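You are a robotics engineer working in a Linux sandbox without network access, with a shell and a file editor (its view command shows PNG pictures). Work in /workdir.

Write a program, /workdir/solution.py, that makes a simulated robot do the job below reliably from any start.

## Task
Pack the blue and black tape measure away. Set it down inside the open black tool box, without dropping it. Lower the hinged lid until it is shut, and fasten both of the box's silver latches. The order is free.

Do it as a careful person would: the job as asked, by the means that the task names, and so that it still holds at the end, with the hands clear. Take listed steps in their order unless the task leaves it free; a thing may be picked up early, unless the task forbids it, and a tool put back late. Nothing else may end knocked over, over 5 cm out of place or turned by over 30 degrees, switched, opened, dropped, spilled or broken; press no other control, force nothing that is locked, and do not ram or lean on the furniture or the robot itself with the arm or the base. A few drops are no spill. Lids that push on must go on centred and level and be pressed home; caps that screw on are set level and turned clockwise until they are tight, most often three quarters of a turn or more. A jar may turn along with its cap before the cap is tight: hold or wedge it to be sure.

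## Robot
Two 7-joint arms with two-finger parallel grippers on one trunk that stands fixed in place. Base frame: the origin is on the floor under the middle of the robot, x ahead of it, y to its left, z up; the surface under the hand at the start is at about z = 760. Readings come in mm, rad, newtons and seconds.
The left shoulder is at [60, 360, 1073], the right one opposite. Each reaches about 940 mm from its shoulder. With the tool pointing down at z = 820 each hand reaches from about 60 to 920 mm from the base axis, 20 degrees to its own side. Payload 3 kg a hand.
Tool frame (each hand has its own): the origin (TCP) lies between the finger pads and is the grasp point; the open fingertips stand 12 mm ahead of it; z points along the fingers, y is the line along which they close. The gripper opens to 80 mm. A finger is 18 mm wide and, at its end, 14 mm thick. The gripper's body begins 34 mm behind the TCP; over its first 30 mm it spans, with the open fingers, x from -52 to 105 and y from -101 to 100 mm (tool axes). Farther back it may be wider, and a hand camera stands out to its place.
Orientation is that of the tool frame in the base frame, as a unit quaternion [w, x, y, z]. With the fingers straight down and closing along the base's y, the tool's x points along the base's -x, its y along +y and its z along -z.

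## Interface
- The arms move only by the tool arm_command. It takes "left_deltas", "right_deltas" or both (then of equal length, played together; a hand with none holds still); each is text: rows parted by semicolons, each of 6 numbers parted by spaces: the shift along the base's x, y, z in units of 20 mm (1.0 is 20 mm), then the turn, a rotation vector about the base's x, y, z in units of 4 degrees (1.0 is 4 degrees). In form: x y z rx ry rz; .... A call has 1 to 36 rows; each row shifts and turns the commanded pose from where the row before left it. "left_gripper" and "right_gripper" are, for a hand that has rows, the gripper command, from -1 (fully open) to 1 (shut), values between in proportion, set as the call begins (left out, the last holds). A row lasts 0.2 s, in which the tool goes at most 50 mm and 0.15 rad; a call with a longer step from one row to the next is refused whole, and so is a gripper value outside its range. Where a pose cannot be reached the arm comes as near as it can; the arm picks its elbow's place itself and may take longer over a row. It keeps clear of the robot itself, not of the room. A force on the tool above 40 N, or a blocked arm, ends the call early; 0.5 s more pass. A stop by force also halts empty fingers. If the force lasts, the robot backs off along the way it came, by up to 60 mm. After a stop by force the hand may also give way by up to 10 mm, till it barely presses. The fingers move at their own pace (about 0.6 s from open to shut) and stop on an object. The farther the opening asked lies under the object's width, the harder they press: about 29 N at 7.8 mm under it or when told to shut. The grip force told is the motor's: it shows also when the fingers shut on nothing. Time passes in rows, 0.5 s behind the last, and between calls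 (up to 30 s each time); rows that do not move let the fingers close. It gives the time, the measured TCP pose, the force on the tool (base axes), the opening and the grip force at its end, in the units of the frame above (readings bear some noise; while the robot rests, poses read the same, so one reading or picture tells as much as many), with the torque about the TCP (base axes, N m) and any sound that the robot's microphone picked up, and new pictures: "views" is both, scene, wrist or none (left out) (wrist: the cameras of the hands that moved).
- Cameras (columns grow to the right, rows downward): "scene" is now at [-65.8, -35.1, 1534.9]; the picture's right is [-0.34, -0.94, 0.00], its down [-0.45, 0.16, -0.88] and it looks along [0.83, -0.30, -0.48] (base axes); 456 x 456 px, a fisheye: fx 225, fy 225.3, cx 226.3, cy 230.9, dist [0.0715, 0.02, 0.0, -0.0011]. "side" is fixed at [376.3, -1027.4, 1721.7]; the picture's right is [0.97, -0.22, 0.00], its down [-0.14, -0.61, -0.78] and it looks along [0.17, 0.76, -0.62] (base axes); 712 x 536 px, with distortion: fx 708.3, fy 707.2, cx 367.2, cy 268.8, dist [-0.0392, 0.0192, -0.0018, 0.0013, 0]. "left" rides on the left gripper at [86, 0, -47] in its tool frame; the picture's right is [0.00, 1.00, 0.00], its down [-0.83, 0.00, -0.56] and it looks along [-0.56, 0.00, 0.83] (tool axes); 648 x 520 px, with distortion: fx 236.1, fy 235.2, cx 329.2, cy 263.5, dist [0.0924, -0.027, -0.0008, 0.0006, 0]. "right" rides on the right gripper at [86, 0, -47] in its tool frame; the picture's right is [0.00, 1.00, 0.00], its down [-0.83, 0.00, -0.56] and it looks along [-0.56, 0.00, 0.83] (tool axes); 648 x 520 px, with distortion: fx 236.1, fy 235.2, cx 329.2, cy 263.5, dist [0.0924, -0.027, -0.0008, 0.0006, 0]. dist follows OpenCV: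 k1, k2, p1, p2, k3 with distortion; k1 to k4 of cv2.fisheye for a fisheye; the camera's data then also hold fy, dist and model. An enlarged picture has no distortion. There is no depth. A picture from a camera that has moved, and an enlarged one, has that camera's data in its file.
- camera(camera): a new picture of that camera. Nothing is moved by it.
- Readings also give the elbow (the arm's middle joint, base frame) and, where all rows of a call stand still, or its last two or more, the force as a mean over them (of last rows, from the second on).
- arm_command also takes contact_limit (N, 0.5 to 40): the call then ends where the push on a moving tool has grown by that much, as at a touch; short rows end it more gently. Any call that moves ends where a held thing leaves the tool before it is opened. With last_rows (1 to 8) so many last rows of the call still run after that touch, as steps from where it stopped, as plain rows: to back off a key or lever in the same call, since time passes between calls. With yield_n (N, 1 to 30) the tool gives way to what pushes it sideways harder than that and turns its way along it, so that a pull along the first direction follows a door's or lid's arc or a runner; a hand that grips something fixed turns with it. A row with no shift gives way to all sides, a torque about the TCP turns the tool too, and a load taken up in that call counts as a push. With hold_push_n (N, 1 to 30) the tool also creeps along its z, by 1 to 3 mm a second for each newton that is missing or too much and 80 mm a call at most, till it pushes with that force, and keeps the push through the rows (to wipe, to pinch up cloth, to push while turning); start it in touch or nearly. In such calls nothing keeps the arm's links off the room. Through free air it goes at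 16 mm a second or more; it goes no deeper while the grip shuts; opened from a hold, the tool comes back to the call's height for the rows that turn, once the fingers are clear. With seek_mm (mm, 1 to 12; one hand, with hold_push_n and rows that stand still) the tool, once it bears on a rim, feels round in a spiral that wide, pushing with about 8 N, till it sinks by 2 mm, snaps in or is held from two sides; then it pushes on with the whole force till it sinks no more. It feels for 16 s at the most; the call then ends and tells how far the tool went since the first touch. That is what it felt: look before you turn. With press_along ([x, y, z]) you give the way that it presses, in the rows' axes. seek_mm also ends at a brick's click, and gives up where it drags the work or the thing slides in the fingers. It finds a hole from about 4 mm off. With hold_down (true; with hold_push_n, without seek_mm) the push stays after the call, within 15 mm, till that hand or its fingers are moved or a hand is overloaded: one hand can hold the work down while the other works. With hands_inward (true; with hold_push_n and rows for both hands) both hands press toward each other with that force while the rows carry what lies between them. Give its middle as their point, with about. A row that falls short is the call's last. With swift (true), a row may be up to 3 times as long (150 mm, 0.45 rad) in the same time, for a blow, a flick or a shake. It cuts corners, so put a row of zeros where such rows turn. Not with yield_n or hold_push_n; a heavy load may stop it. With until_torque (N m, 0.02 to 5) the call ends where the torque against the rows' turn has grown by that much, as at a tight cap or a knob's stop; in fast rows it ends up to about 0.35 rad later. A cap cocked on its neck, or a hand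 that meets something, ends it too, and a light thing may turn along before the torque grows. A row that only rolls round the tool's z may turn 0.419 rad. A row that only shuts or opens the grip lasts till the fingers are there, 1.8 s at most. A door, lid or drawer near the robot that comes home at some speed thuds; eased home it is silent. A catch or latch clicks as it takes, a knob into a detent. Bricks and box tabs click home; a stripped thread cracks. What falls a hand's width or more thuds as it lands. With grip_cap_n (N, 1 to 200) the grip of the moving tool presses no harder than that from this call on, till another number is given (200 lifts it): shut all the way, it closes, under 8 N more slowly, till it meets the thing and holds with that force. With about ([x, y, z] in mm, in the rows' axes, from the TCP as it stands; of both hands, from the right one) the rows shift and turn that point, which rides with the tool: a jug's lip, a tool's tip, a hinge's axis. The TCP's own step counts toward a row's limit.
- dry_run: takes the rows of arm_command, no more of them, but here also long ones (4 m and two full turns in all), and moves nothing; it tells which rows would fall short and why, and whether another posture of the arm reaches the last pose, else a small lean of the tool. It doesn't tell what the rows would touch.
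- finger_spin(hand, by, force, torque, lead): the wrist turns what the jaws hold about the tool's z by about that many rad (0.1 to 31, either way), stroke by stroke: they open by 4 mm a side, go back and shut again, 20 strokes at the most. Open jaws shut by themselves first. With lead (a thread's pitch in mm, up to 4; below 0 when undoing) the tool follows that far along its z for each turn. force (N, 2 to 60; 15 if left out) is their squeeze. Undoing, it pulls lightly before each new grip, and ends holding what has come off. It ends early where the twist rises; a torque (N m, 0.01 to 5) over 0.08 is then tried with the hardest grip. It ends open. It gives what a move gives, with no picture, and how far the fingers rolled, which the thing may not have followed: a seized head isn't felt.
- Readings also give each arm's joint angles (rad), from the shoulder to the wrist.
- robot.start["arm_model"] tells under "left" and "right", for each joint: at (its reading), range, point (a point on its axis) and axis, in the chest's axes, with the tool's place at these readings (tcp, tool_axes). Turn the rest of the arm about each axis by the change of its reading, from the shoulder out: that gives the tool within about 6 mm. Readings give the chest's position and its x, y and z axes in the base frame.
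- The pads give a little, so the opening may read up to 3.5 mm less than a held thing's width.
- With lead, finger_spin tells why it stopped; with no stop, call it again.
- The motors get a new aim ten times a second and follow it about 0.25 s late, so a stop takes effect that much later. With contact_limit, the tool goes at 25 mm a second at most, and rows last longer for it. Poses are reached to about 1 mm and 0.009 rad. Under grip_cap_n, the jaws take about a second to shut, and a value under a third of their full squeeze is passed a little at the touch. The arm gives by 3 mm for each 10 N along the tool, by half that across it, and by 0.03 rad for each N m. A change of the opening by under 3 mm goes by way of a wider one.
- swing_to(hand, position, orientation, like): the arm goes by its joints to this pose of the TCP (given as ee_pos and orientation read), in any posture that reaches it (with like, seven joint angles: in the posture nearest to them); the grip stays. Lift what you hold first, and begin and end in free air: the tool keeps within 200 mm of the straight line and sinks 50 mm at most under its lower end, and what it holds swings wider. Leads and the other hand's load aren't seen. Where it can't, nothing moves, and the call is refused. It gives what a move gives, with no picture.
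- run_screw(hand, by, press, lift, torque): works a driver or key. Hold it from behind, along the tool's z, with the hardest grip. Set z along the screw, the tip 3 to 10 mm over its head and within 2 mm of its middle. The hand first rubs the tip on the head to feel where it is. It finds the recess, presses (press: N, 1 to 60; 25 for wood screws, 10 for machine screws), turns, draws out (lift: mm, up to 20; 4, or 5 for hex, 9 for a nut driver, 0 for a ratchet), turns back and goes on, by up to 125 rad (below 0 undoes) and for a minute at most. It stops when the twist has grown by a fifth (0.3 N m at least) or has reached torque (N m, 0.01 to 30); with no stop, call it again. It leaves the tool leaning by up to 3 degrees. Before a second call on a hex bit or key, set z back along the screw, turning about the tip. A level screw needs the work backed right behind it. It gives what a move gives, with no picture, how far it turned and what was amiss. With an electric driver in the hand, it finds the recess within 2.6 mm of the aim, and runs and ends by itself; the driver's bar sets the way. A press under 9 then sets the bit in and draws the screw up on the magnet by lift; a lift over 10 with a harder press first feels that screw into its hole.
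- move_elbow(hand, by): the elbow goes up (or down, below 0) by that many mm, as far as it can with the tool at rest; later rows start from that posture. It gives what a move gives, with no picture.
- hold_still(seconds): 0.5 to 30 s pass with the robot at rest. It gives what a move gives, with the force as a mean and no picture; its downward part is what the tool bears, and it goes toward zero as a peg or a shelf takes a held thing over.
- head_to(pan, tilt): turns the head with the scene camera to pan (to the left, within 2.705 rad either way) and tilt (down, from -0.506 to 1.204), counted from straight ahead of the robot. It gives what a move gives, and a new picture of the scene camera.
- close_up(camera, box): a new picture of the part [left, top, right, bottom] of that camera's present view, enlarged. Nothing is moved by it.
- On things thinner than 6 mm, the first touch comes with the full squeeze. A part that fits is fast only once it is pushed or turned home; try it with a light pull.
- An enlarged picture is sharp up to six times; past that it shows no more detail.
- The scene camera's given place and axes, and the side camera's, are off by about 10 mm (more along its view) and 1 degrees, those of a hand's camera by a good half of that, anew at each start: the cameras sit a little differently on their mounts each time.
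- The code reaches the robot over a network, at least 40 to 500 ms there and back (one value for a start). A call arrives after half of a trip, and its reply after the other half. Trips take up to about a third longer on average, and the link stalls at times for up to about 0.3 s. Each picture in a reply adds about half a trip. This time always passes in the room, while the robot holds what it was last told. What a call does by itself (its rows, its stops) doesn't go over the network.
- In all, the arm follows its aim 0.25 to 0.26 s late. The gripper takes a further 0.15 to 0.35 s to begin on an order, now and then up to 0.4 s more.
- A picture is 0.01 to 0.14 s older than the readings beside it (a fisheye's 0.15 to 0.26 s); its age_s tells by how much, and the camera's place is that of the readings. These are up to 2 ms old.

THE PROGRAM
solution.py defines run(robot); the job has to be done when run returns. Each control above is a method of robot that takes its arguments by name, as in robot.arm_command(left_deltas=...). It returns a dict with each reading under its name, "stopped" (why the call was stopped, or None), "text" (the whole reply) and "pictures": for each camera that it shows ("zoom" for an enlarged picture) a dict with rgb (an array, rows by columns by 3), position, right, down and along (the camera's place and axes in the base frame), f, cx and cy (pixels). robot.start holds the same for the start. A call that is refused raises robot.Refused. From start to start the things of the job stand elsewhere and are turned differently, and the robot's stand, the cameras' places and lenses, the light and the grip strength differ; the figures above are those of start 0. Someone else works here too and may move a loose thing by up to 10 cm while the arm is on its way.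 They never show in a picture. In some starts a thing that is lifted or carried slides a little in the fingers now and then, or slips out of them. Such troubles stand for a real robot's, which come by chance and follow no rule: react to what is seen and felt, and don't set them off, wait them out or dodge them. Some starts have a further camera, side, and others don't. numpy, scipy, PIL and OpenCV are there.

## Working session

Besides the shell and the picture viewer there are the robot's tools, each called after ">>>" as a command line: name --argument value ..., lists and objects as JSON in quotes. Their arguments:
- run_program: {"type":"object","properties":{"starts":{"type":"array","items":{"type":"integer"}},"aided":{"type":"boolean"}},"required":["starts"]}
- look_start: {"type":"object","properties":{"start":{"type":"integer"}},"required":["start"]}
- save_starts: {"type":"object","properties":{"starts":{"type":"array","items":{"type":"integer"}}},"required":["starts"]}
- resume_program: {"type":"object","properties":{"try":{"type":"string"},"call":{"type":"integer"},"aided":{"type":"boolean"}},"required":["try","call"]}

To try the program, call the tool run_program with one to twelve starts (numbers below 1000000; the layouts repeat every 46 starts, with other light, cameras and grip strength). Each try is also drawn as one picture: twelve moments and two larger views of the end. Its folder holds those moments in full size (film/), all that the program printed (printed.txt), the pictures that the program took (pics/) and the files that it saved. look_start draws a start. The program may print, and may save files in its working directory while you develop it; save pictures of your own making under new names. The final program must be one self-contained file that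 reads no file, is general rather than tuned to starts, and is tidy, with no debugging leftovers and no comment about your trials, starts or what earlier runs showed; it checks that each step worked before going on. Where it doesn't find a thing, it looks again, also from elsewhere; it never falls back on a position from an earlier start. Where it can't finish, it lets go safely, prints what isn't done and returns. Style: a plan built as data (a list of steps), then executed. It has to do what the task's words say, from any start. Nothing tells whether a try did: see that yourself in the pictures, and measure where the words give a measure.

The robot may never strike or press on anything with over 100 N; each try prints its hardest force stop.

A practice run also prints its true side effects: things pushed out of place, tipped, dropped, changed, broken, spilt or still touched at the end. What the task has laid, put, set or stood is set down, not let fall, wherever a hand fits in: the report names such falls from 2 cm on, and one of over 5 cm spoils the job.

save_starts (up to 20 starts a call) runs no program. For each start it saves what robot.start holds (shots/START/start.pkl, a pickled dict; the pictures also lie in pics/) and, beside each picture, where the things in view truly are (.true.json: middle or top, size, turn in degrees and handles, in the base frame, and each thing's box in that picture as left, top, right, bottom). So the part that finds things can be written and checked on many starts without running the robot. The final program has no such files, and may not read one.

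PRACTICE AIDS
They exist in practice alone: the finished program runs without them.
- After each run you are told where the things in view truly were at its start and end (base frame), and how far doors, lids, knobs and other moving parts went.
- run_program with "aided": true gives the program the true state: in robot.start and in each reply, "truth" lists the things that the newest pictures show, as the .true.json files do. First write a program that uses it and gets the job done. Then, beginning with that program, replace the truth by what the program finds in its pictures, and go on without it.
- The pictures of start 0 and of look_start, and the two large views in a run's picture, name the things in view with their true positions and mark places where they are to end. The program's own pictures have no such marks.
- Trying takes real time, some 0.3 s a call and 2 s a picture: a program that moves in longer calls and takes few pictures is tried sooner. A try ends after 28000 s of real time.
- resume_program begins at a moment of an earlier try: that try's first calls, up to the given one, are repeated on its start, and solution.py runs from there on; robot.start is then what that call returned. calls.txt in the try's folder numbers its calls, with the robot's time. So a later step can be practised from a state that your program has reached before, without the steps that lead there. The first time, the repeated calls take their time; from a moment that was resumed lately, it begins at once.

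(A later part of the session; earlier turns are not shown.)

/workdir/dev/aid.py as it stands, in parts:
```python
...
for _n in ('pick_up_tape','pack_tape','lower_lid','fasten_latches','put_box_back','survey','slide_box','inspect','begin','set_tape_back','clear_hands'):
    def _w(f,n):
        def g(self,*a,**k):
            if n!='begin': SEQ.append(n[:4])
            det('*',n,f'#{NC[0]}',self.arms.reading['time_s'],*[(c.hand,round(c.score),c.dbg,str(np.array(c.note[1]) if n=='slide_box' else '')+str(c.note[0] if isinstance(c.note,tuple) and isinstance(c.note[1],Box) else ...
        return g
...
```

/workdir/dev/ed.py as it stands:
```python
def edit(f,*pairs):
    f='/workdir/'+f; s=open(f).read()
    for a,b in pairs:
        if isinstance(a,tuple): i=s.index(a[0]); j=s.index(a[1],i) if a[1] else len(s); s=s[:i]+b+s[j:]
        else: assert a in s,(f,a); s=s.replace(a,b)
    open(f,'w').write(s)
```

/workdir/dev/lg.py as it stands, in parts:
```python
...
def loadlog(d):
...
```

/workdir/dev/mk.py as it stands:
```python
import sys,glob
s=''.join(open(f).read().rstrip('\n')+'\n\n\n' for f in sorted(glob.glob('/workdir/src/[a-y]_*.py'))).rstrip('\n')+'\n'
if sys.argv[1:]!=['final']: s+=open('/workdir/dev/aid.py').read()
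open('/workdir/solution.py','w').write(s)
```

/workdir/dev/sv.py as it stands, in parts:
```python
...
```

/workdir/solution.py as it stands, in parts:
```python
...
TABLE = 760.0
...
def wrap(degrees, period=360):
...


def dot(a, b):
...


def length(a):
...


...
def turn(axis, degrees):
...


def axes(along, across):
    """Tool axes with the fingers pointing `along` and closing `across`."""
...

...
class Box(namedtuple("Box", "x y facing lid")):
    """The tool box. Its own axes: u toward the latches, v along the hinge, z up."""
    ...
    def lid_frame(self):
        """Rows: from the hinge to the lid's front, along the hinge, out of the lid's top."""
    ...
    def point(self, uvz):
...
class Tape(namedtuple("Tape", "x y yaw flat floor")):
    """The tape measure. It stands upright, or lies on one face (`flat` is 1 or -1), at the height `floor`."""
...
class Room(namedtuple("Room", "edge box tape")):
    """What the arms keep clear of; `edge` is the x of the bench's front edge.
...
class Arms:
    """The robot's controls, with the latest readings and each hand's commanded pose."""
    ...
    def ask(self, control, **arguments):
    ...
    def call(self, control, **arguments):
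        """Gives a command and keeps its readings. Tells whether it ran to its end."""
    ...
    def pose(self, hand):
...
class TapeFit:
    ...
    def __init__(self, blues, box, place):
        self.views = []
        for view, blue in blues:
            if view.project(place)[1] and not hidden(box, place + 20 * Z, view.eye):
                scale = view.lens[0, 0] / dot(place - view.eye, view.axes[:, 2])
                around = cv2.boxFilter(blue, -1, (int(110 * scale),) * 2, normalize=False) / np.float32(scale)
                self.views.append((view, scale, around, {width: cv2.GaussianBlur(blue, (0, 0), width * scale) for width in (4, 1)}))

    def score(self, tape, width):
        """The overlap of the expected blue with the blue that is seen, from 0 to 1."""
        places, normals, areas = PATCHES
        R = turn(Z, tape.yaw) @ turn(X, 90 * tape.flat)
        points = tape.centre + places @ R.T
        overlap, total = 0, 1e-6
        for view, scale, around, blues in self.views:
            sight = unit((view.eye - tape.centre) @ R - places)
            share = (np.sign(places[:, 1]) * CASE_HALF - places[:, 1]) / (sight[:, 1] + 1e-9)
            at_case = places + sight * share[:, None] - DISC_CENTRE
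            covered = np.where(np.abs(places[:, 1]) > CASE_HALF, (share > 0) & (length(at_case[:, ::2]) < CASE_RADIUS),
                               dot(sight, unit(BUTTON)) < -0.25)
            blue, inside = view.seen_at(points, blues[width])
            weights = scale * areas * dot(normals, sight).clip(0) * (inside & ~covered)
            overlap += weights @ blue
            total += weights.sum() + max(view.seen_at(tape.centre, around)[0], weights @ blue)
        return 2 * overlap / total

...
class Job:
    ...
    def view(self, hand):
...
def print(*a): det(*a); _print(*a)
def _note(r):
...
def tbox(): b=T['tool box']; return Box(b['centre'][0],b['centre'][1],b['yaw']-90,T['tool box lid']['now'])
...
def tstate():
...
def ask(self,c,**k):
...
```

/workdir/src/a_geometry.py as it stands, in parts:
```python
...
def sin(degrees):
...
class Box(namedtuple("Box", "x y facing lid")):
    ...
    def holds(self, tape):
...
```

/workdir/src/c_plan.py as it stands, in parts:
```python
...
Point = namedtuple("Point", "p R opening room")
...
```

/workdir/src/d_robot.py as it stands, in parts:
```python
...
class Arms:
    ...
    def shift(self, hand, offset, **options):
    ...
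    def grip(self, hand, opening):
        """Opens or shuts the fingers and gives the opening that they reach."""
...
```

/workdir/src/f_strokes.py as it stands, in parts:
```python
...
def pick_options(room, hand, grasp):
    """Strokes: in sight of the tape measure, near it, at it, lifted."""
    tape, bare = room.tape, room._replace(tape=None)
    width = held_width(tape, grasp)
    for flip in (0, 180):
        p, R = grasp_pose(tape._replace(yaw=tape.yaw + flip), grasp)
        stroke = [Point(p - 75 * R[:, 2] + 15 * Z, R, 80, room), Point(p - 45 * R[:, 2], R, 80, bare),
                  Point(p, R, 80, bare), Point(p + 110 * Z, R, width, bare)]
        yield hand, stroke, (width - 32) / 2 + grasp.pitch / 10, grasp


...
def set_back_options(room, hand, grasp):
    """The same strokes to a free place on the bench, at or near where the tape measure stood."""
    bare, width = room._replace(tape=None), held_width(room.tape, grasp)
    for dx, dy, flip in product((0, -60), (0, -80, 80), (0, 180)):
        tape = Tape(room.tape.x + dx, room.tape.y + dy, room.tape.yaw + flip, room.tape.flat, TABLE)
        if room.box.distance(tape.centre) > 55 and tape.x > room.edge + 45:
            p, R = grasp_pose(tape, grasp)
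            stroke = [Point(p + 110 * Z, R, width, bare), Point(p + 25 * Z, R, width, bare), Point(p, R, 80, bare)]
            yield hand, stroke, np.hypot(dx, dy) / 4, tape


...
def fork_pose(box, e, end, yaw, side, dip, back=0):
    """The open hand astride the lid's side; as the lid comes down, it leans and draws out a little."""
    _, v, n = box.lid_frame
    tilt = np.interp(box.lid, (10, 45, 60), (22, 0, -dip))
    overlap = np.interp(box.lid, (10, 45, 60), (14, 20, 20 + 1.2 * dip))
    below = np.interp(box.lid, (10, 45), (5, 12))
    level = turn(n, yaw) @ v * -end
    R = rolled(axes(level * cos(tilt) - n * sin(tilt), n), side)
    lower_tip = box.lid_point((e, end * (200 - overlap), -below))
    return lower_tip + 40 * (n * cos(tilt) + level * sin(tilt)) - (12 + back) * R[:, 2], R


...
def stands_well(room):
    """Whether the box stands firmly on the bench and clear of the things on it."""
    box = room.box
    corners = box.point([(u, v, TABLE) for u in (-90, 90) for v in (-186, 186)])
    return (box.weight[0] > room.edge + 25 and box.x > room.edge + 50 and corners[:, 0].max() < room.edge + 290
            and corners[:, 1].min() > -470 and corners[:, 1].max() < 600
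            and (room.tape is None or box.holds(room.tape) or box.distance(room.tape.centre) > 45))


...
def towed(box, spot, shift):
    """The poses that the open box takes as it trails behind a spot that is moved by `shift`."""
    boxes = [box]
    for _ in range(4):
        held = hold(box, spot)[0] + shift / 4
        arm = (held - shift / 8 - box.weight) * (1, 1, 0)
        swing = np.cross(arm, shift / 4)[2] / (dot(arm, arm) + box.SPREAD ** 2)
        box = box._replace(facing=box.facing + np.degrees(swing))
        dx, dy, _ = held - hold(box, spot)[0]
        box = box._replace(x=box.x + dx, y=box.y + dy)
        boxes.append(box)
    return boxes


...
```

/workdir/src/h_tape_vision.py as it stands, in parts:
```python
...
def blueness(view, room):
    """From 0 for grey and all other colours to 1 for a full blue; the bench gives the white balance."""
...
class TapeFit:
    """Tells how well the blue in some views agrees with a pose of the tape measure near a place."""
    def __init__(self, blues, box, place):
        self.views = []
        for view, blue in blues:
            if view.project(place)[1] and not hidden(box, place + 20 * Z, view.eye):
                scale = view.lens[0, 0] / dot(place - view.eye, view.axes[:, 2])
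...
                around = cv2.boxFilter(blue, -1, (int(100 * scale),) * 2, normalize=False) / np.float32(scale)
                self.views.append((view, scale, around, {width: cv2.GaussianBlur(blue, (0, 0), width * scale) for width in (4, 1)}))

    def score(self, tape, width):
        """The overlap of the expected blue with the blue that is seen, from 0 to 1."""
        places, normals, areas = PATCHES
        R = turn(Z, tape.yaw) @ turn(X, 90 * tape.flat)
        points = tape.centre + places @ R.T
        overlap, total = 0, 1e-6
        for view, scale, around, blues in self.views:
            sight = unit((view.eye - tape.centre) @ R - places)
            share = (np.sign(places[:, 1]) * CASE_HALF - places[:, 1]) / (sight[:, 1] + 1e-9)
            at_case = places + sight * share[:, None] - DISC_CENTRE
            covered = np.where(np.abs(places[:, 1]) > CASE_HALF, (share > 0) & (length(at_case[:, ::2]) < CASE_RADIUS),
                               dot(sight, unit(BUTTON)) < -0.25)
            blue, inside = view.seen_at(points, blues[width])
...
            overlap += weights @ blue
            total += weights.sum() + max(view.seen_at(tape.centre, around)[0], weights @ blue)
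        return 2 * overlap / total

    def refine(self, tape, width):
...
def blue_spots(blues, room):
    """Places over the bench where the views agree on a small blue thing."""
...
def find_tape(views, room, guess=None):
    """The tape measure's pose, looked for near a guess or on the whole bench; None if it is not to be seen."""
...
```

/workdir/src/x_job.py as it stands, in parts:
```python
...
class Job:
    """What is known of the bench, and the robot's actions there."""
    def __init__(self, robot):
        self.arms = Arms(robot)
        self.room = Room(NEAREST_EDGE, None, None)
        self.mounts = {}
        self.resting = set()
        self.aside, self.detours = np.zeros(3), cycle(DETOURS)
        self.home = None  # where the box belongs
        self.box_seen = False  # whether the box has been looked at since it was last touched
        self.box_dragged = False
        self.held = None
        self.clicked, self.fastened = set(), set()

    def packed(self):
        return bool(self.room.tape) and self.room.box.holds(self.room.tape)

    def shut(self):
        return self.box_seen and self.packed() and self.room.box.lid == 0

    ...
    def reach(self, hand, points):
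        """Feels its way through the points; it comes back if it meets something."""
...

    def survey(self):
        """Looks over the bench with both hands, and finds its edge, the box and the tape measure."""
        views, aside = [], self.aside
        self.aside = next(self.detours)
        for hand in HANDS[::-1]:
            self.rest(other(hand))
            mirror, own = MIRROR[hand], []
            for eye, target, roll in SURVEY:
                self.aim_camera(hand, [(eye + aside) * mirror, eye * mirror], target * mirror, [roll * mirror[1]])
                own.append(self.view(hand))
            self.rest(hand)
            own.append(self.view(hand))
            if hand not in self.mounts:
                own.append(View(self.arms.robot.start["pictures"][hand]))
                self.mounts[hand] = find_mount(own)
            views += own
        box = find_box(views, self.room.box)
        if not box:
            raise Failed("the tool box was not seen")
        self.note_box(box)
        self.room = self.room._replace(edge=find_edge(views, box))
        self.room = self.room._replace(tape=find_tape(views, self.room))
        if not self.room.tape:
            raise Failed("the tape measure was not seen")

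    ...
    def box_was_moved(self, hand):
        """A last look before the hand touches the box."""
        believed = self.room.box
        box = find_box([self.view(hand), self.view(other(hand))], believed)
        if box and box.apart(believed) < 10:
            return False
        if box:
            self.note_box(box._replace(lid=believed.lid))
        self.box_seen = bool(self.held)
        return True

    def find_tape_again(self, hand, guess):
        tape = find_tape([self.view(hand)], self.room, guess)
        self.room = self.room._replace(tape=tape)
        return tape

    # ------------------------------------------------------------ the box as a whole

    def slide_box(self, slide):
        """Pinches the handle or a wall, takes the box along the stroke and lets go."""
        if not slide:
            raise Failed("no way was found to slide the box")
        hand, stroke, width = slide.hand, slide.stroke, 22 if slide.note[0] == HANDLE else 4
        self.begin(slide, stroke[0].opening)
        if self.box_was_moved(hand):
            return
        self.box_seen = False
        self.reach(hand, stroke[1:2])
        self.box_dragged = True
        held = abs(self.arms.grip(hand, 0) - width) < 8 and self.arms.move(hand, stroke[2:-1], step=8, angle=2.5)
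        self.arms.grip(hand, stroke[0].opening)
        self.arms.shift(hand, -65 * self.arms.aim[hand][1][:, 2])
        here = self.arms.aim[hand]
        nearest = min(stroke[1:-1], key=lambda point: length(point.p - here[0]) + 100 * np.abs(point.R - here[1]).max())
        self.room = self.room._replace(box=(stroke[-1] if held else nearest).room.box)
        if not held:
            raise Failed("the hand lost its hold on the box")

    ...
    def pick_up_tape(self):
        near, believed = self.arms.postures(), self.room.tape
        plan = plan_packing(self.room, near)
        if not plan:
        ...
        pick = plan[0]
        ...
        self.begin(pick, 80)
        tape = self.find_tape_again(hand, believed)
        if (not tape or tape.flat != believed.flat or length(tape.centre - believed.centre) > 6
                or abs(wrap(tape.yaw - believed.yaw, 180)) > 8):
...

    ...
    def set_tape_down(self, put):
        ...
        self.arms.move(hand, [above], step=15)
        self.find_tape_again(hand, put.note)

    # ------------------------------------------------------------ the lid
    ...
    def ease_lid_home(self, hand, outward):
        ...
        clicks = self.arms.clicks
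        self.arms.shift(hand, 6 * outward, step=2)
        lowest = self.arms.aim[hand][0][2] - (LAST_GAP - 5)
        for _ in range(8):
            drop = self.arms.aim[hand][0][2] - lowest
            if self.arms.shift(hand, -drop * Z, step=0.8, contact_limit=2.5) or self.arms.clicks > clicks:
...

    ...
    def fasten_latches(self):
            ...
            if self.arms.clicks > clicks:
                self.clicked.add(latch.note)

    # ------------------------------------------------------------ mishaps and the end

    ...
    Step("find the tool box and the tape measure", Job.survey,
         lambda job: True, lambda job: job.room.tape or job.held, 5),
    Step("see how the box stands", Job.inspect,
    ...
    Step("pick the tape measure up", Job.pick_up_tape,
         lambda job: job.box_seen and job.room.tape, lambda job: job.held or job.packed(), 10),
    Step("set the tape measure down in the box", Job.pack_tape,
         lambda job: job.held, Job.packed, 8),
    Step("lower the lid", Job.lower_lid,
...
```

View /workdir/dev/out/a.png

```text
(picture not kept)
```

```bash
cd /workdir; python3 - <<'E'
exec(open('dev/ed.py').read())
edit('src/h_tape_vision.py',
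 ('''                around = cv2.boxFilter''','''                blue = cv2.morphologyEx(blue, cv2.MORPH_TOPHAT, np.ones((int(24 * scale) | 1,) * 2))  # no broad patches
                around = cv2.boxFilter'''),
 ("(int(110 * scale),) * 2","(int(100 * scale),) * 2"),
 ('''            weights = scale * areas * dot(normals, sight).clip(0) * (inside & ~covered)
''','''            depth = ((points - view.eye) @ view.axes[:, 2]).clip(20)
            pixels = areas * dot(normals, sight).clip(0) * view.lens[0, 0] ** 2 * length(points - view.eye) / depth ** 3
            weights = pixels / scale * (inside & ~covered)
'''))
E
cat > dev/v9.py <<'E'
exec(open('/workdir/dev/lg.py').read())
def err(b,t):
    d=(b.centre-t.centre)@turn(Z,t.yaw); return np.array([d[0],d[1],wrap(b.yaw-t.yaw),abs(b.flat)-t.flat])
for d in sys.argv[1:]:
    for i,e in enumerate(loadlog(d)):
        if e['kind']=='tape':
            r,g=e['args']; room=Room(r[0],Box(*r[1]),None); t=time.time(); b=find_tape(e['views'],room,g and Tape(*g)); t=time.time()-t
            blues=[(v,blueness(v,room)) for v in e['views']]
            far=[]
            for p in blue_spots(blues,room)[:3]:
                if length(p-e['tape'].centre)>60:
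                    f=TapeFit(blues,room.box,p); far.append(max(f.score(f.refine(f.refine(Tape(p[0],p[1],y,fl,TABLE),4),1),1) for y in (0,90,180,270) for fl in (0,1)))
            print(d,i,len(e['views']),b and (err(b,e['tape']),round(float(TapeFit(blues,room.box,b.centre).score(b,1)),2)),np.round(far,2),f'{t:.1f}s')
E
python3 dev/v9.py 026_start92 026_start93 026_start94 023_start0 023_start28
python3 dev/mk.py dev; cat >> solution.py <<'E'

def run(robot):
    A=Arms(robot); _note(robot.start); h='left'
    def shot():
        A.call('hold_still',seconds=1); print(A.pose(h)[0],A.reading[h+'_mean force'],A.reading[h+'_ft_torque']); A.ask('camera',camera=h); A.ask('camera',camera='scene'); print(tstate())
        b=tbox(); p,R=A.pose(h); 
        for s in (1,-1): print('  tip',(p+12*R[:,2]+s*40*R[:,1]-b.point(b.HINGE))@b.lid_frame.T)
        print('  z',R[:,2]@b.lid_frame.T)
    shot(); A.ask('close_up',camera=h,box=[100,220,560,500])
E
```

```text
026_start92 1 10 (array([ 0.25, -1.12, -1.18,  0.  ]), 0.48) [0.19 0.09] 4.4s
026_start92 2 1 (array([-1.15, -0.3 , -0.47,  0.  ]), 0.71) [0.05] 0.6s
026_start92 4 1 (array([-2.5 , -0.11, -0.86,  0.  ]), 0.68) [0.3 0.3 0.3] 0.8s
026_start93 1 10 (array([ 0.94,  0.75, -0.41,  0.  ]), 0.49) [0.14 0.07] 3.7s
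026_start93 2 1 (array([ 3.03, -0.89,  3.13,  0.  ]), 0.46) [0.  0.2 0. ] 0.7s
026_start94 1 10 (array([ 0.17, -0.95, -0.99,  0.  ]), 0.51) [0.13 0.08] 9.9s
026_start94 2 1 (array([-0.26,  0.36, -0.45,  0.  ]), 0.75) [] 0.6s
026_start94 4 1 (array([ -1.16,   2.07, 110.56,   0.  ]), 0.72) [] 0.6s
023_start0 1 10 (array([ 0.56, -1.65, -0.35,  0.  ]), 0.5) [0.07 0.16] 4.1s
023_start0 2 1 (array([-0.72, -0.85, -0.49,  0.  ]), 0.69) [] 0.6s
023_start0 5 3 (array([-1.15, -0.16, -0.29,  0.  ]), 0.62) [0.21] 1.6s
023_start28 1 10 (array([ 1.04, -1.16,  0.76,  0.  ]), 0.53) [0.21 0.08] 9.2s
023_start28 4 1 (array([ 0.22, -0.21, -0.76,  0.  ]), 0.6) [0.42 0.35 0.31] 0.6s
023_start28 7 3 (array([-1.31,  0.52, -0.24,  0.  ]), 0.64) [0. 0.] 1.8s
```

>>> resume_program --try "runs/026_start92" --call 115 --aided true

```text
start 92: the program ran to its end; ended at 257 s after 4 calls; force stops 0; side effects: tool box lid is still touched; picture: runs/027_start92/film.png
truly, at the start (base frame, mm): tape measure middle [712.0, -370.0, 793.0], turned 82.0 degrees; tool box middle [749.0, 85.0, 821.0], turned -88.0 degrees; tool box lid middle [924.0, 90.0, 978.0], turned to 105.0 degrees (shut 0.0, open 105.0); left tool box latch middle [611.0, 194.0, 855.0], turned to 90.0 degrees (shut 0.0, open 90.0); right tool box latch middle [617.0, -30.0, 855.0], turned to 90.0 degrees (shut 0.0, open 90.0)
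truly, at the end (base frame, mm): tape measure middle [757.0, 12.0, 797.0], turned 40.0 degrees; tool box middle [715.0, 73.0, 821.0], turned -80.0 degrees; tool box lid middle [718.0, 73.0, 938.0], turned to 6.0 degrees (shut 0.0, open 105.0); left tool box latch middle [564.0, 161.0, 855.0], turned to 90.0 degrees (shut 0.0, open 90.0); right tool box latch middle [601.0, -60.0, 855.0], turned to 90.0 degrees (shut 0.0, open 90.0); channel bracket middle [920.0, 310.0, 775.0], turned -93.0 degrees; angle bracket middle [918.0, 170.0, 787.0], turned -87.0 degrees
truly, parts that move: tool box lid turns from 0 (shut) to 105 (open) degrees: 105 at the start, 6 to 105 on the way, 6 at the end; left tool box latch turns from 0 (shut) to 90 (open) degrees: 90 at the start, 90 to 90 on the way, 90 at the end; right tool box latch turns from 0 (shut) to 90 (open) degrees: 90 at the start, 90 to 90 on the way, 90 at the end; bend key slides from 0 (shut) to 5 (open) mm: -0 at the start, -0 to -0 on the way, -0 at the end; parts scale tare button slides from 0 (shut) to 2 (open) mm: -0 at the start, -0 to -0 on the way, -0 at the end; belt run key slides from 0 (shut) to 5 (open) mm: -0 at the start, -0 to -0 on the way, -0 at the end; control switch turns from -45 (shut) to 45 (open) degrees: 45 at the start, 45 to 45 on the way, 45 at the end; belt stop key slides from 0 (shut) to 5 (open) mm: -0 at the start, -0 to -0 on the way, -0 at the end
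[616.2 232.5 944.9] [2.25, -4.62, -3.05] [-0.26, -0.09, -0.04]
box 715,73,-170 lid 6.0 L90.0 R90.0 tape [757.0, 12.0, 797.0] 40.0/1
  tip [ 182.6 -177.7    0.6]
  tip [ 179.5 -148.5   75. ]
  z [ 0.   0.9 -0.4]
```

```bash
cd /workdir; python3 - <<'E'
exec(open('dev/ed.py').read())
edit('src/f_strokes.py',
 ("Point(p, R, 80, bare), Point(p + 110 * Z, R, width, bare)]","Point(p, R, 80, bare), Point(p + 160 * Z, R, width, bare)]"),
 ("stroke = [Point(p + 110 * Z, R, width, bare), Point(p + 25","stroke = [Point(p + 160 * Z, R, width, bare), Point(p + 25"),
 ('''    """The open hand astride the lid's side; as the lid comes down, it leans and draws out a little."""
''','''    """The open hand astride the lid's side.

    The upper finger tips the lid over; from then on the lid's wall rests on the middle of the lower pad,
    behind which it would catch.
    """
'''),
 ('''    tilt = np.interp(box.lid, (10, 45, 60), (22, 0, -dip))
    overlap = np.interp(box.lid, (10, 45, 60), (14, 20, 20 + 1.2 * dip))
''','''    tilt = np.interp(box.lid, (10, 45, 64, 80), (22, 8, 6, -dip))
    overlap = max(13, 21 - 80 * sin(tilt))
'''),
 ("(room.tape is None or box.holds(room.tape) or box.distance","(room.tape is None or box.distance"))
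edit('src/x_job.py',
 ('''    def packed(self):
        return bool(self.room.tape) and self.room.box.holds(self.room.tape)

''',''),
 ("self.box_seen and self.packed() and","self.box_seen and self.packed and"),
 ("        self.held = None\n        self.clicked","        self.held, self.packed = None, False\n        self.clicked"),
 ("    def survey(self):",'''    def note_tape(self, tape):
        self.packed = bool(tape) and self.room.box.holds(tape)
        self.room = self.room._replace(tape=None if self.packed else tape)

    def survey(self):'''),
 ('''        self.room = self.room._replace(tape=find_tape(views, self.room))
        if not self.room.tape:''','''        self.note_tape(find_tape(views, self.room))
        if not self.room.tape and not self.packed:'''),
 (("    def find_tape_again","    # ------------------------------------------------------------ the box as a whole"),''),
 ("        tape = self.find_tape_again(hand, believed)\n","        self.note_tape(find_tape([self.view(hand)], self.room, believed))\n        tape = self.room.tape\n"),
 ("        self.find_tape_again(hand, put.note)\n","        self.note_tape(find_tape([self.view(hand)], self.room, put.note))\n"),
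 ("        self.reach(hand, stroke[1:2])\n        self.box_dragged = True\n","        self.reach(hand, stroke[1:2])\n"),
 ("        self.box_seen = False\n        self.reach(hand, stroke[1:2])\n","        self.box_seen, self.box_pushed = False, True\n        self.reach(hand, stroke[1:2])\n"),
 ("            self.box_seen = False\n            self.arms.grip(hand, 0)","            self.box_seen, self.box_pushed = False, True\n            self.arms.grip(hand, 0)"),
 ("                self.clicked.add(latch.note)\n","                self.clicked.add(latch.note)\n                self.box_pushed = False\n"),
 ("        self.box_dragged = False\n","        self.box_pushed = False  # whether the robot itself may have shifted it since\n"),
 ("box_dragged","box_pushed"),
 ("self.arms.shift(hand, 6 * outward, step=2)","self.arms.shift(hand, 3 * outward, step=2)"),
 ("for _ in range(8):\n            drop","for _ in range(4):\n            drop"),
 ('''        self.box_seen = bool(self.held)

    def clear_hands''','''        self.box_seen = bool(self.held)
        self.room = self.room._replace(tape=None)

    def clear_hands'''),
 ("lambda job: job.room.tape or job.held, 5)","lambda job: job.room.tape or job.held or job.packed, 5)"),
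 ("job.held or job.packed(), 10)","job.held or job.packed, 10)"),
 ("lambda job: job.held, Job.packed, 8)","lambda job: job.held, lambda job: job.packed, 8)"),
 ("job.packed()","job.packed"))
E
sed -i "s/    def _w(f,n):/    def _w(f,n):/" dev/aid.py; python3 dev/mk.py dev; export OMP_NUM_THREADS=1 OPENBLAS_NUM_THREADS=1; python3 dev/p1.py 0 1 2 4 9 16 17 19 24 25 39 > /tmp/a.txt & python3 dev/p1.py 12 14 22 35 37 42 45 3 > /tmp/b.txt; wait; sort -n /tmp/a.txt /tmp/b.txt
```

```text
0 F r(0,15,1)160,144 4s | [l (100,0) d=-32,-25,8 157] l137 10s | r147 r129 | [l handle d=32,25,-8 159] 2s
1 A r(0,30,1)152,135 2s | l140 8s | [r handle d=-87,0,90 159] l155 l157 | [l handle d=87,0,-90 158] 3s
2 F [l (100,-160) d=-49,45,4 160] l(0,0,1)119,154 24s | [l (100,160) d=-43,-14,-7 157] r132 24s | l104 l133 | [l handle d=91,-31,3 160] 2s
3 A [r (100,-160) d=-17,7,-4 139] r(0,30,1)125,131 9s | l143 10s | [r handle d=-46,0,90 158] l156 l156 | [l handle d=63,-7,-86 159] 3s
4 F r(0,15,1)160,143 4s | l137 3s | r136 r107 1s
9 F r(0,0,1)162,149 3s | [l (100,0) d=-1,-24,9 156] l131 13s | r147 r149 | [l handle d=1,24,-9 143] 2s
12 A [l (50,196) d=-37,-58,-12 137] r(0,30,1)159,140 30s | r120 5s | [l handle d=-59,0,-60 160] r150 r155 | [l handle d=96,58,72 159] 3s
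14 A [l (100,0) d=5,-72,-28 136] r(0,30,-1)152,125 55s | r122 6s | [l handle d=-61,0,-60 159] r143 r155 | [l handle d=56,72,88 159] 3s
16 F r(1,15,1)142,156 1s | r142 5s | l94 l126 1s
17 F r(1,15,1)127,158 2s | [r (100,160) d=-20,-7,-4 157] r131 7s | l135 l144 | [l handle d=20,7,4 148] 2s
19 F r(0,0,1)162,150 2s | l108 1s | r136 r118 2s
22 F r(0,15,1)160,144 3s | [l (100,0) d=-2,24,-9 157] r123 9s | l149 l138 | [l handle d=2,-24,9 120] 2s
24 F r(0,30,-1)157,77 1s | l116 1s | l153 l146 2s
25 F l(0,30,1)135,148 3s | [l (100,160) d=-67,-21,-10 158] r117 15s | l129 l143 | [l handle d=67,21,10 161] 2s
35 F r(1,15,1)133,157 2s | r137 6s | [r handle d=50,0,0 159] r124 r122 | [r handle d=-50,0,0 159] 10s
37 F r(0,15,-1)159,140 2s | [l (100,0) d=-32,26,-8 158] r131 10s | l148 l135 | [l handle d=32,-26,8 124] 2s
39 F [l (50,-196) d=-42,81,5 159] r(0,15,1)143,155 14s | r142 5s | l84 l123 | [l handle d=42,-81,-5 148] 2s
42 F r(0,15,1)160,149 1s | [l (100,0) d=-3,24,-9 157] r134 13s | l148 l137 | [l handle d=3,-24,9 122] 2s
45 F r(1,15,1)143,158 2s | r127 2s | l123 l135 2s
```

>>> run_program --starts '[92,93,95,102,108,116]' --aided true

```text
start 92: the program ran to its end; ended at 433 s after 204 calls; force stops 0; side effects: none; picture: runs/028_start92/film.png
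truly, at the start (base frame, mm): tape measure middle [712.0, -370.0, 793.0], turned 82.0 degrees; tool box middle [749.0, 85.0, 821.0], turned -88.0 degrees; tool box lid middle [924.0, 90.0, 978.0], turned to 105.0 degrees (shut 0.0, open 105.0); left tool box latch middle [611.0, 194.0, 855.0], turned to 90.0 degrees (shut 0.0, open 90.0); right tool box latch middle [617.0, -30.0, 855.0], turned to 90.0 degrees (shut 0.0, open 90.0)
truly, at the end (base frame, mm): tape measure middle [720.0, 11.0, 797.0], turned 168.0 degrees; tool box middle [747.0, 80.0, 821.0], turned -87.0 degrees; tool box lid middle [745.0, 79.0, 926.0], turned to -0.0 degrees (shut 0.0, open 105.0); left tool box latch middle [624.0, 185.0, 884.0], turned to 0.0 degrees (shut 0.0, open 90.0); right tool box latch middle [635.0, -38.0, 884.0], turned to 0.0 degrees (shut 0.0, open 90.0)
truly, parts that move: tool box lid turns from 0 (shut) to 105 (open) degrees: 105 at the start, -0 to 105 on the way, -0 at the end; left tool box latch turns from 0 (shut) to 90 (open) degrees: 90 at the start, 0 to 90 on the way, 0 at the end; right tool box latch turns from 0 (shut) to 90 (open) degrees: 90 at the start, 0 to 90 on the way, 0 at the end; degreaser bottle trigger turns from 0 (shut) to 20 (open) degrees: -0 at the start, -0 to -0 on the way, -0 at the end; bend key slides from 0 (shut) to 5 (open) mm: -0 at the start, -0 to -0 on the way, -0 at the end; parts scale tare button slides from 0 (shut) to 2 (open) mm: -0 at the start, -0 to -0 on the way, -0 at the end; belt run key slides from 0 (shut) to 5 (open) mm: -0 at the start, -0 to -0 on the way, -0 at the end; control switch turns from -45 (shut) to 45 (open) degrees: 45 at the start, 45 to 45 on the way, 45 at the end
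cpu 101 surv pick pack lowe slid insp lowe insp fast insp put_ slid insp clea

start 93: the program ran to its end; ended at 527 s after 217 calls; force stops 0; side effects: none; picture: runs/028_start93/film.png
truly, at the start (base frame, mm): tape measure middle [719.0, -470.0, 793.0], turned 123.0 degrees; tool box middle [677.0, 40.0, 821.0], turned 81.0 degrees; tool box lid middle [505.0, 67.0, 978.0], turned to 105.0 degrees (shut 0.0, open 105.0); left tool box latch middle [793.0, -92.0, 855.0], turned to 90.0 degrees (shut 0.0, open 90.0); right tool box latch middle [828.0, 130.0, 855.0], turned to 90.0 degrees (shut 0.0, open 90.0)
truly, at the end (base frame, mm): tape measure middle [630.0, 10.0, 797.0], turned -33.0 degrees; tool box middle [674.0, 39.0, 821.0], turned 87.0 degrees; tool box lid middle [676.0, 39.0, 926.0], turned to -0.0 degrees (shut 0.0, open 105.0); left tool box latch middle [786.0, -80.0, 884.0], turned to 0.0 degrees (shut 0.0, open 90.0); right tool box latch middle [798.0, 144.0, 884.0], turned to 0.0 degrees (shut 0.0, open 90.0)
truly, parts that move: tool box lid turns from 0 (shut) to 105 (open) degrees: 105 at the start, -0 to 105 on the way, -0 at the end; left tool box latch turns from 0 (shut) to 90 (open) degrees: 90 at the start, 0 to 90 on the way, 0 at the end; right tool box latch turns from 0 (shut) to 90 (open) degrees: 90 at the start, 0 to 90 on the way, 0 at the end; gauge slider slides from 0 (shut) to 98 (open) mm: 0 at the start, 0 to 0 on the way, 0 at the end; degreaser bottle trigger turns from 0 (shut) to 20 (open) degrees: -0 at the start, -0 to -0 on the way, -0 at the end; bend key slides from 0 (shut) to 5 (open) mm: -0 at the start, -0 to -0 on the way, -0 at the end; belt run key slides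 from 0 (shut) to 5 (open) mm: -0 at the start, -0 to -0 on the way, -0 at the end; belt stop key slides from 0 (shut) to 5 (open) mm: -0 at the start, -0 to -0 on the way, -0 at the end
cpu 97 surv pick pack lowe insp fast slid insp fast insp put_ slid insp clea

start 95: the program ran to its end; ended at 541 s after 266 calls; force stops 0; side effects: none; picture: runs/028_start95/film.png
truly, at the start (base frame, mm): tape measure middle [769.0, -256.0, 793.0], turned 41.0 degrees; tool box middle [703.0, 10.0, 821.0], turned 88.0 degrees; tool box lid middle [529.0, 17.0, 978.0], turned to 105.0 degrees (shut 0.0, open 105.0); left tool box latch middle [833.0, -107.0, 855.0], turned to 90.0 degrees (shut 0.0, open 90.0); right tool box latch middle [842.0, 116.0, 855.0], turned to 90.0 degrees (shut 0.0, open 90.0)
truly, at the end (base frame, mm): tape measure middle [658.0, -20.0, 797.0], turned 148.0 degrees; tool box middle [701.0, 8.0, 821.0], turned 88.0 degrees; tool box lid middle [703.0, 8.0, 926.0], turned to -0.0 degrees (shut 0.0, open 105.0); left tool box latch middle [815.0, -108.0, 884.0], turned to 0.0 degrees (shut 0.0, open 90.0); right tool box latch middle [823.0, 115.0, 884.0], turned to 0.0 degrees (shut 0.0, open 90.0)
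truly, parts that move: tool box lid turns from 0 (shut) to 105 (open) degrees: 105 at the start, -0 to 105 on the way, -0 at the end; left tool box latch turns from 0 (shut) to 90 (open) degrees: 90 at the start, 0 to 90 on the way, 0 at the end; right tool box latch turns from 0 (shut) to 90 (open) degrees: 90 at the start, 0 to 90 on the way, 0 at the end; bend key slides from 0 (shut) to 5 (open) mm: -0 at the start, -0 to -0 on the way, -0 at the end; degreaser bottle trigger turns from 0 (shut) to 20 (open) degrees: -0 at the start, -0 to -0 on the way, -0 at the end; gauge slider slides from 0 (shut) to 98 (open) mm: 0 at the start, 0 to 0 on the way, 0 at the end; parts scale tare button slides from 0 (shut) to 2 (open) mm: -0 at the start, -0 to -0 on the way, -0 at the end; control switch turns from -45 (shut) to 45 (open) degrees: 45 at the start, 45 to 45 on the way, 45 at the end
cpu 129 surv pick slid insp pick pack lowe insp fast slid insp fast insp fast insp put_ slid insp clea

start 102: the program ran to its end; ended at 507 s after 235 calls; force stops 0; side effects: none; picture: runs/028_start102/film.png
truly, at the start (base frame, mm): tape measure middle [812.0, -381.0, 793.0], turned -99.0 degrees; tool box middle [685.0, 157.0, 821.0], turned 103.0 degrees; tool box lid middle [515.0, 119.0, 978.0], turned to 105.0 degrees (shut 0.0, open 105.0); left tool box latch middle [841.0, 77.0, 855.0], turned to 90.0 degrees (shut 0.0, open 90.0); right tool box latch middle [792.0, 296.0, 855.0], turned to 90.0 degrees (shut 0.0, open 90.0)
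truly, at the end (base frame, mm): tape measure middle [651.0, 119.0, 797.0], turned 73.0 degrees; tool box middle [684.0, 157.0, 821.0], turned 103.0 degrees; tool box lid middle [686.0, 157.0, 926.0], turned to -0.0 degrees (shut 0.0, open 105.0); left tool box latch middle [824.0, 73.0, 884.0], turned to 0.0 degrees (shut 0.0, open 90.0); right tool box latch middle [775.0, 292.0, 884.0], turned to 0.0 degrees (shut 0.0, open 90.0)
truly, parts that move: tool box lid turns from 0 (shut) to 105 (open) degrees: 105 at the start, -0 to 105 on the way, -0 at the end; left tool box latch turns from 0 (shut) to 90 (open) degrees: 90 at the start, 0 to 90 on the way, 0 at the end; right tool box latch turns from 0 (shut) to 90 (open) degrees: 90 at the start, -0 to 90 on the way, 0 at the end; degreaser bottle trigger turns from 0 (shut) to 20 (open) degrees: -0 at the start, -0 to -0 on the way, -0 at the end; gauge slider slides from 0 (shut) to 98 (open) mm: 0 at the start, 0 to 0 on the way, 0 at the end; parts scale tare button slides from 0 (shut) to 2 (open) mm: -0 at the start, -0 to -0 on the way, -0 at the end; bend key slides from 0 (shut) to 5 (open) mm: -0 at the start, -0 to -0 on the way, -0 at the end; control switch turns from -45 (shut) to 45 (open) degrees: 45 at the start, 45 to 45 on the way, 45 at the end
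cpu 166 surv pick slid insp pick pack lowe insp fast slid insp fast insp put_ slid insp clea

start 108: the program ran to its end; ended at 310 s after 150 calls; force stops 0; side effects: none; picture: runs/028_start108/film.png
truly, at the start (base frame, mm): tape measure middle [605.0, -148.0, 793.0], turned -159.0 degrees; tool box middle [690.0, 114.0, 821.0], turned -100.0 degrees; tool box lid middle [862.0, 85.0, 978.0], turned to 105.0 degrees (shut 0.0, open 105.0); left tool box latch middle [575.0, 247.0, 855.0], turned to 90.0 degrees (shut 0.0, open 90.0); right tool box latch middle [538.0, 26.0, 855.0], turned to 90.0 degrees (shut 0.0, open 90.0)
truly, at the end (base frame, mm): tape measure middle [655.0, 54.0, 797.0], turned -131.0 degrees; tool box middle [694.0, 112.0, 821.0], turned -100.0 degrees; tool box lid middle [692.0, 113.0, 926.0], turned to -0.0 degrees (shut 0.0, open 105.0); left tool box latch middle [597.0, 242.0, 884.0], turned to 0.0 degrees (shut 0.0, open 90.0); right tool box latch middle [559.0, 21.0, 884.0], turned to 0.0 degrees (shut 0.0, open 90.0)
truly, parts that move: tool box lid turns from 0 (shut) to 105 (open) degrees: 105 at the start, -0 to 105 on the way, -0 at the end; left tool box latch turns from 0 (shut) to 90 (open) degrees: 90 at the start, 0 to 90 on the way, 0 at the end; right tool box latch turns from 0 (shut) to 90 (open) degrees: 90 at the start, 0 to 90 on the way, 0 at the end; degreaser bottle trigger turns from 0 (shut) to 20 (open) degrees: -0 at the start, -0 to -0 on the way, -0 at the end; gauge slider slides from 0 (shut) to 98 (open) mm: 0 at the start, 0 to 0 on the way, 0 at the end
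cpu 77 surv pick pack lowe insp fast insp clea

start 116: the program ran to its end; ended at 411 s after 199 calls; force stops 0; side effects: none; picture: runs/028_start116/film.png
truly, at the start (base frame, mm): tape measure middle [778.0, -145.0, 793.0], turned -101.0 degrees; tool box middle [768.0, 151.0, 821.0], turned -78.0 degrees; tool box lid middle [938.0, 189.0, 978.0], turned to 105.0 degrees (shut 0.0, open 105.0); left tool box latch middle [612.0, 231.0, 855.0], turned to 90.0 degrees (shut 0.0, open 90.0); right tool box latch middle [661.0, 12.0, 855.0], turned to 90.0 degrees (shut 0.0, open 90.0)
truly, at the end (base frame, mm): tape measure middle [814.0, 95.0, 797.0], turned -138.0 degrees; tool box middle [768.0, 150.0, 821.0], turned -78.0 degrees; tool box lid middle [766.0, 150.0, 926.0], turned to -0.0 degrees (shut 0.0, open 105.0); left tool box latch middle [629.0, 235.0, 884.0], turned to 0.0 degrees (shut 0.0, open 90.0); right tool box latch middle [676.0, 16.0, 884.0], turned to 0.0 degrees (shut 0.0, open 90.0)
truly, parts that move: tool box lid turns from 0 (shut) to 105 (open) degrees: 105 at the start, -0 to 105 on the way, -0 at the end; left tool box latch turns from 0 (shut) to 90 (open) degrees: 90 at the start, 0 to 90 on the way, 0 at the end; right tool box latch turns from 0 (shut) to 90 (open) degrees: 90 at the start, 0 to 90 on the way, 0 at the end; degreaser bottle trigger turns from 0 (shut) to 20 (open) degrees: -0 at the start, -0 to -0 on the way, -0 at the end; gauge slider slides from 0 (shut) to 98 (open) mm: 0 at the start, 0 to 0 on the way, 0 at the end; parts scale tare button slides from 0 (shut) to 2 (open) mm: -0 at the start, -0 to -0 on the way, -0 at the end; control switch turns from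 -45 (shut) to 45 (open) degrees: 45 at the start, 45 to 45 on the way, 45 at the end; bend key slides from 0 (shut) to 5 (open) mm: -0 at the start, -0 to -0 on the way, -0 at the end
cpu 111 surv pick slid insp pick pack lowe insp fast insp put_ slid insp clea
```

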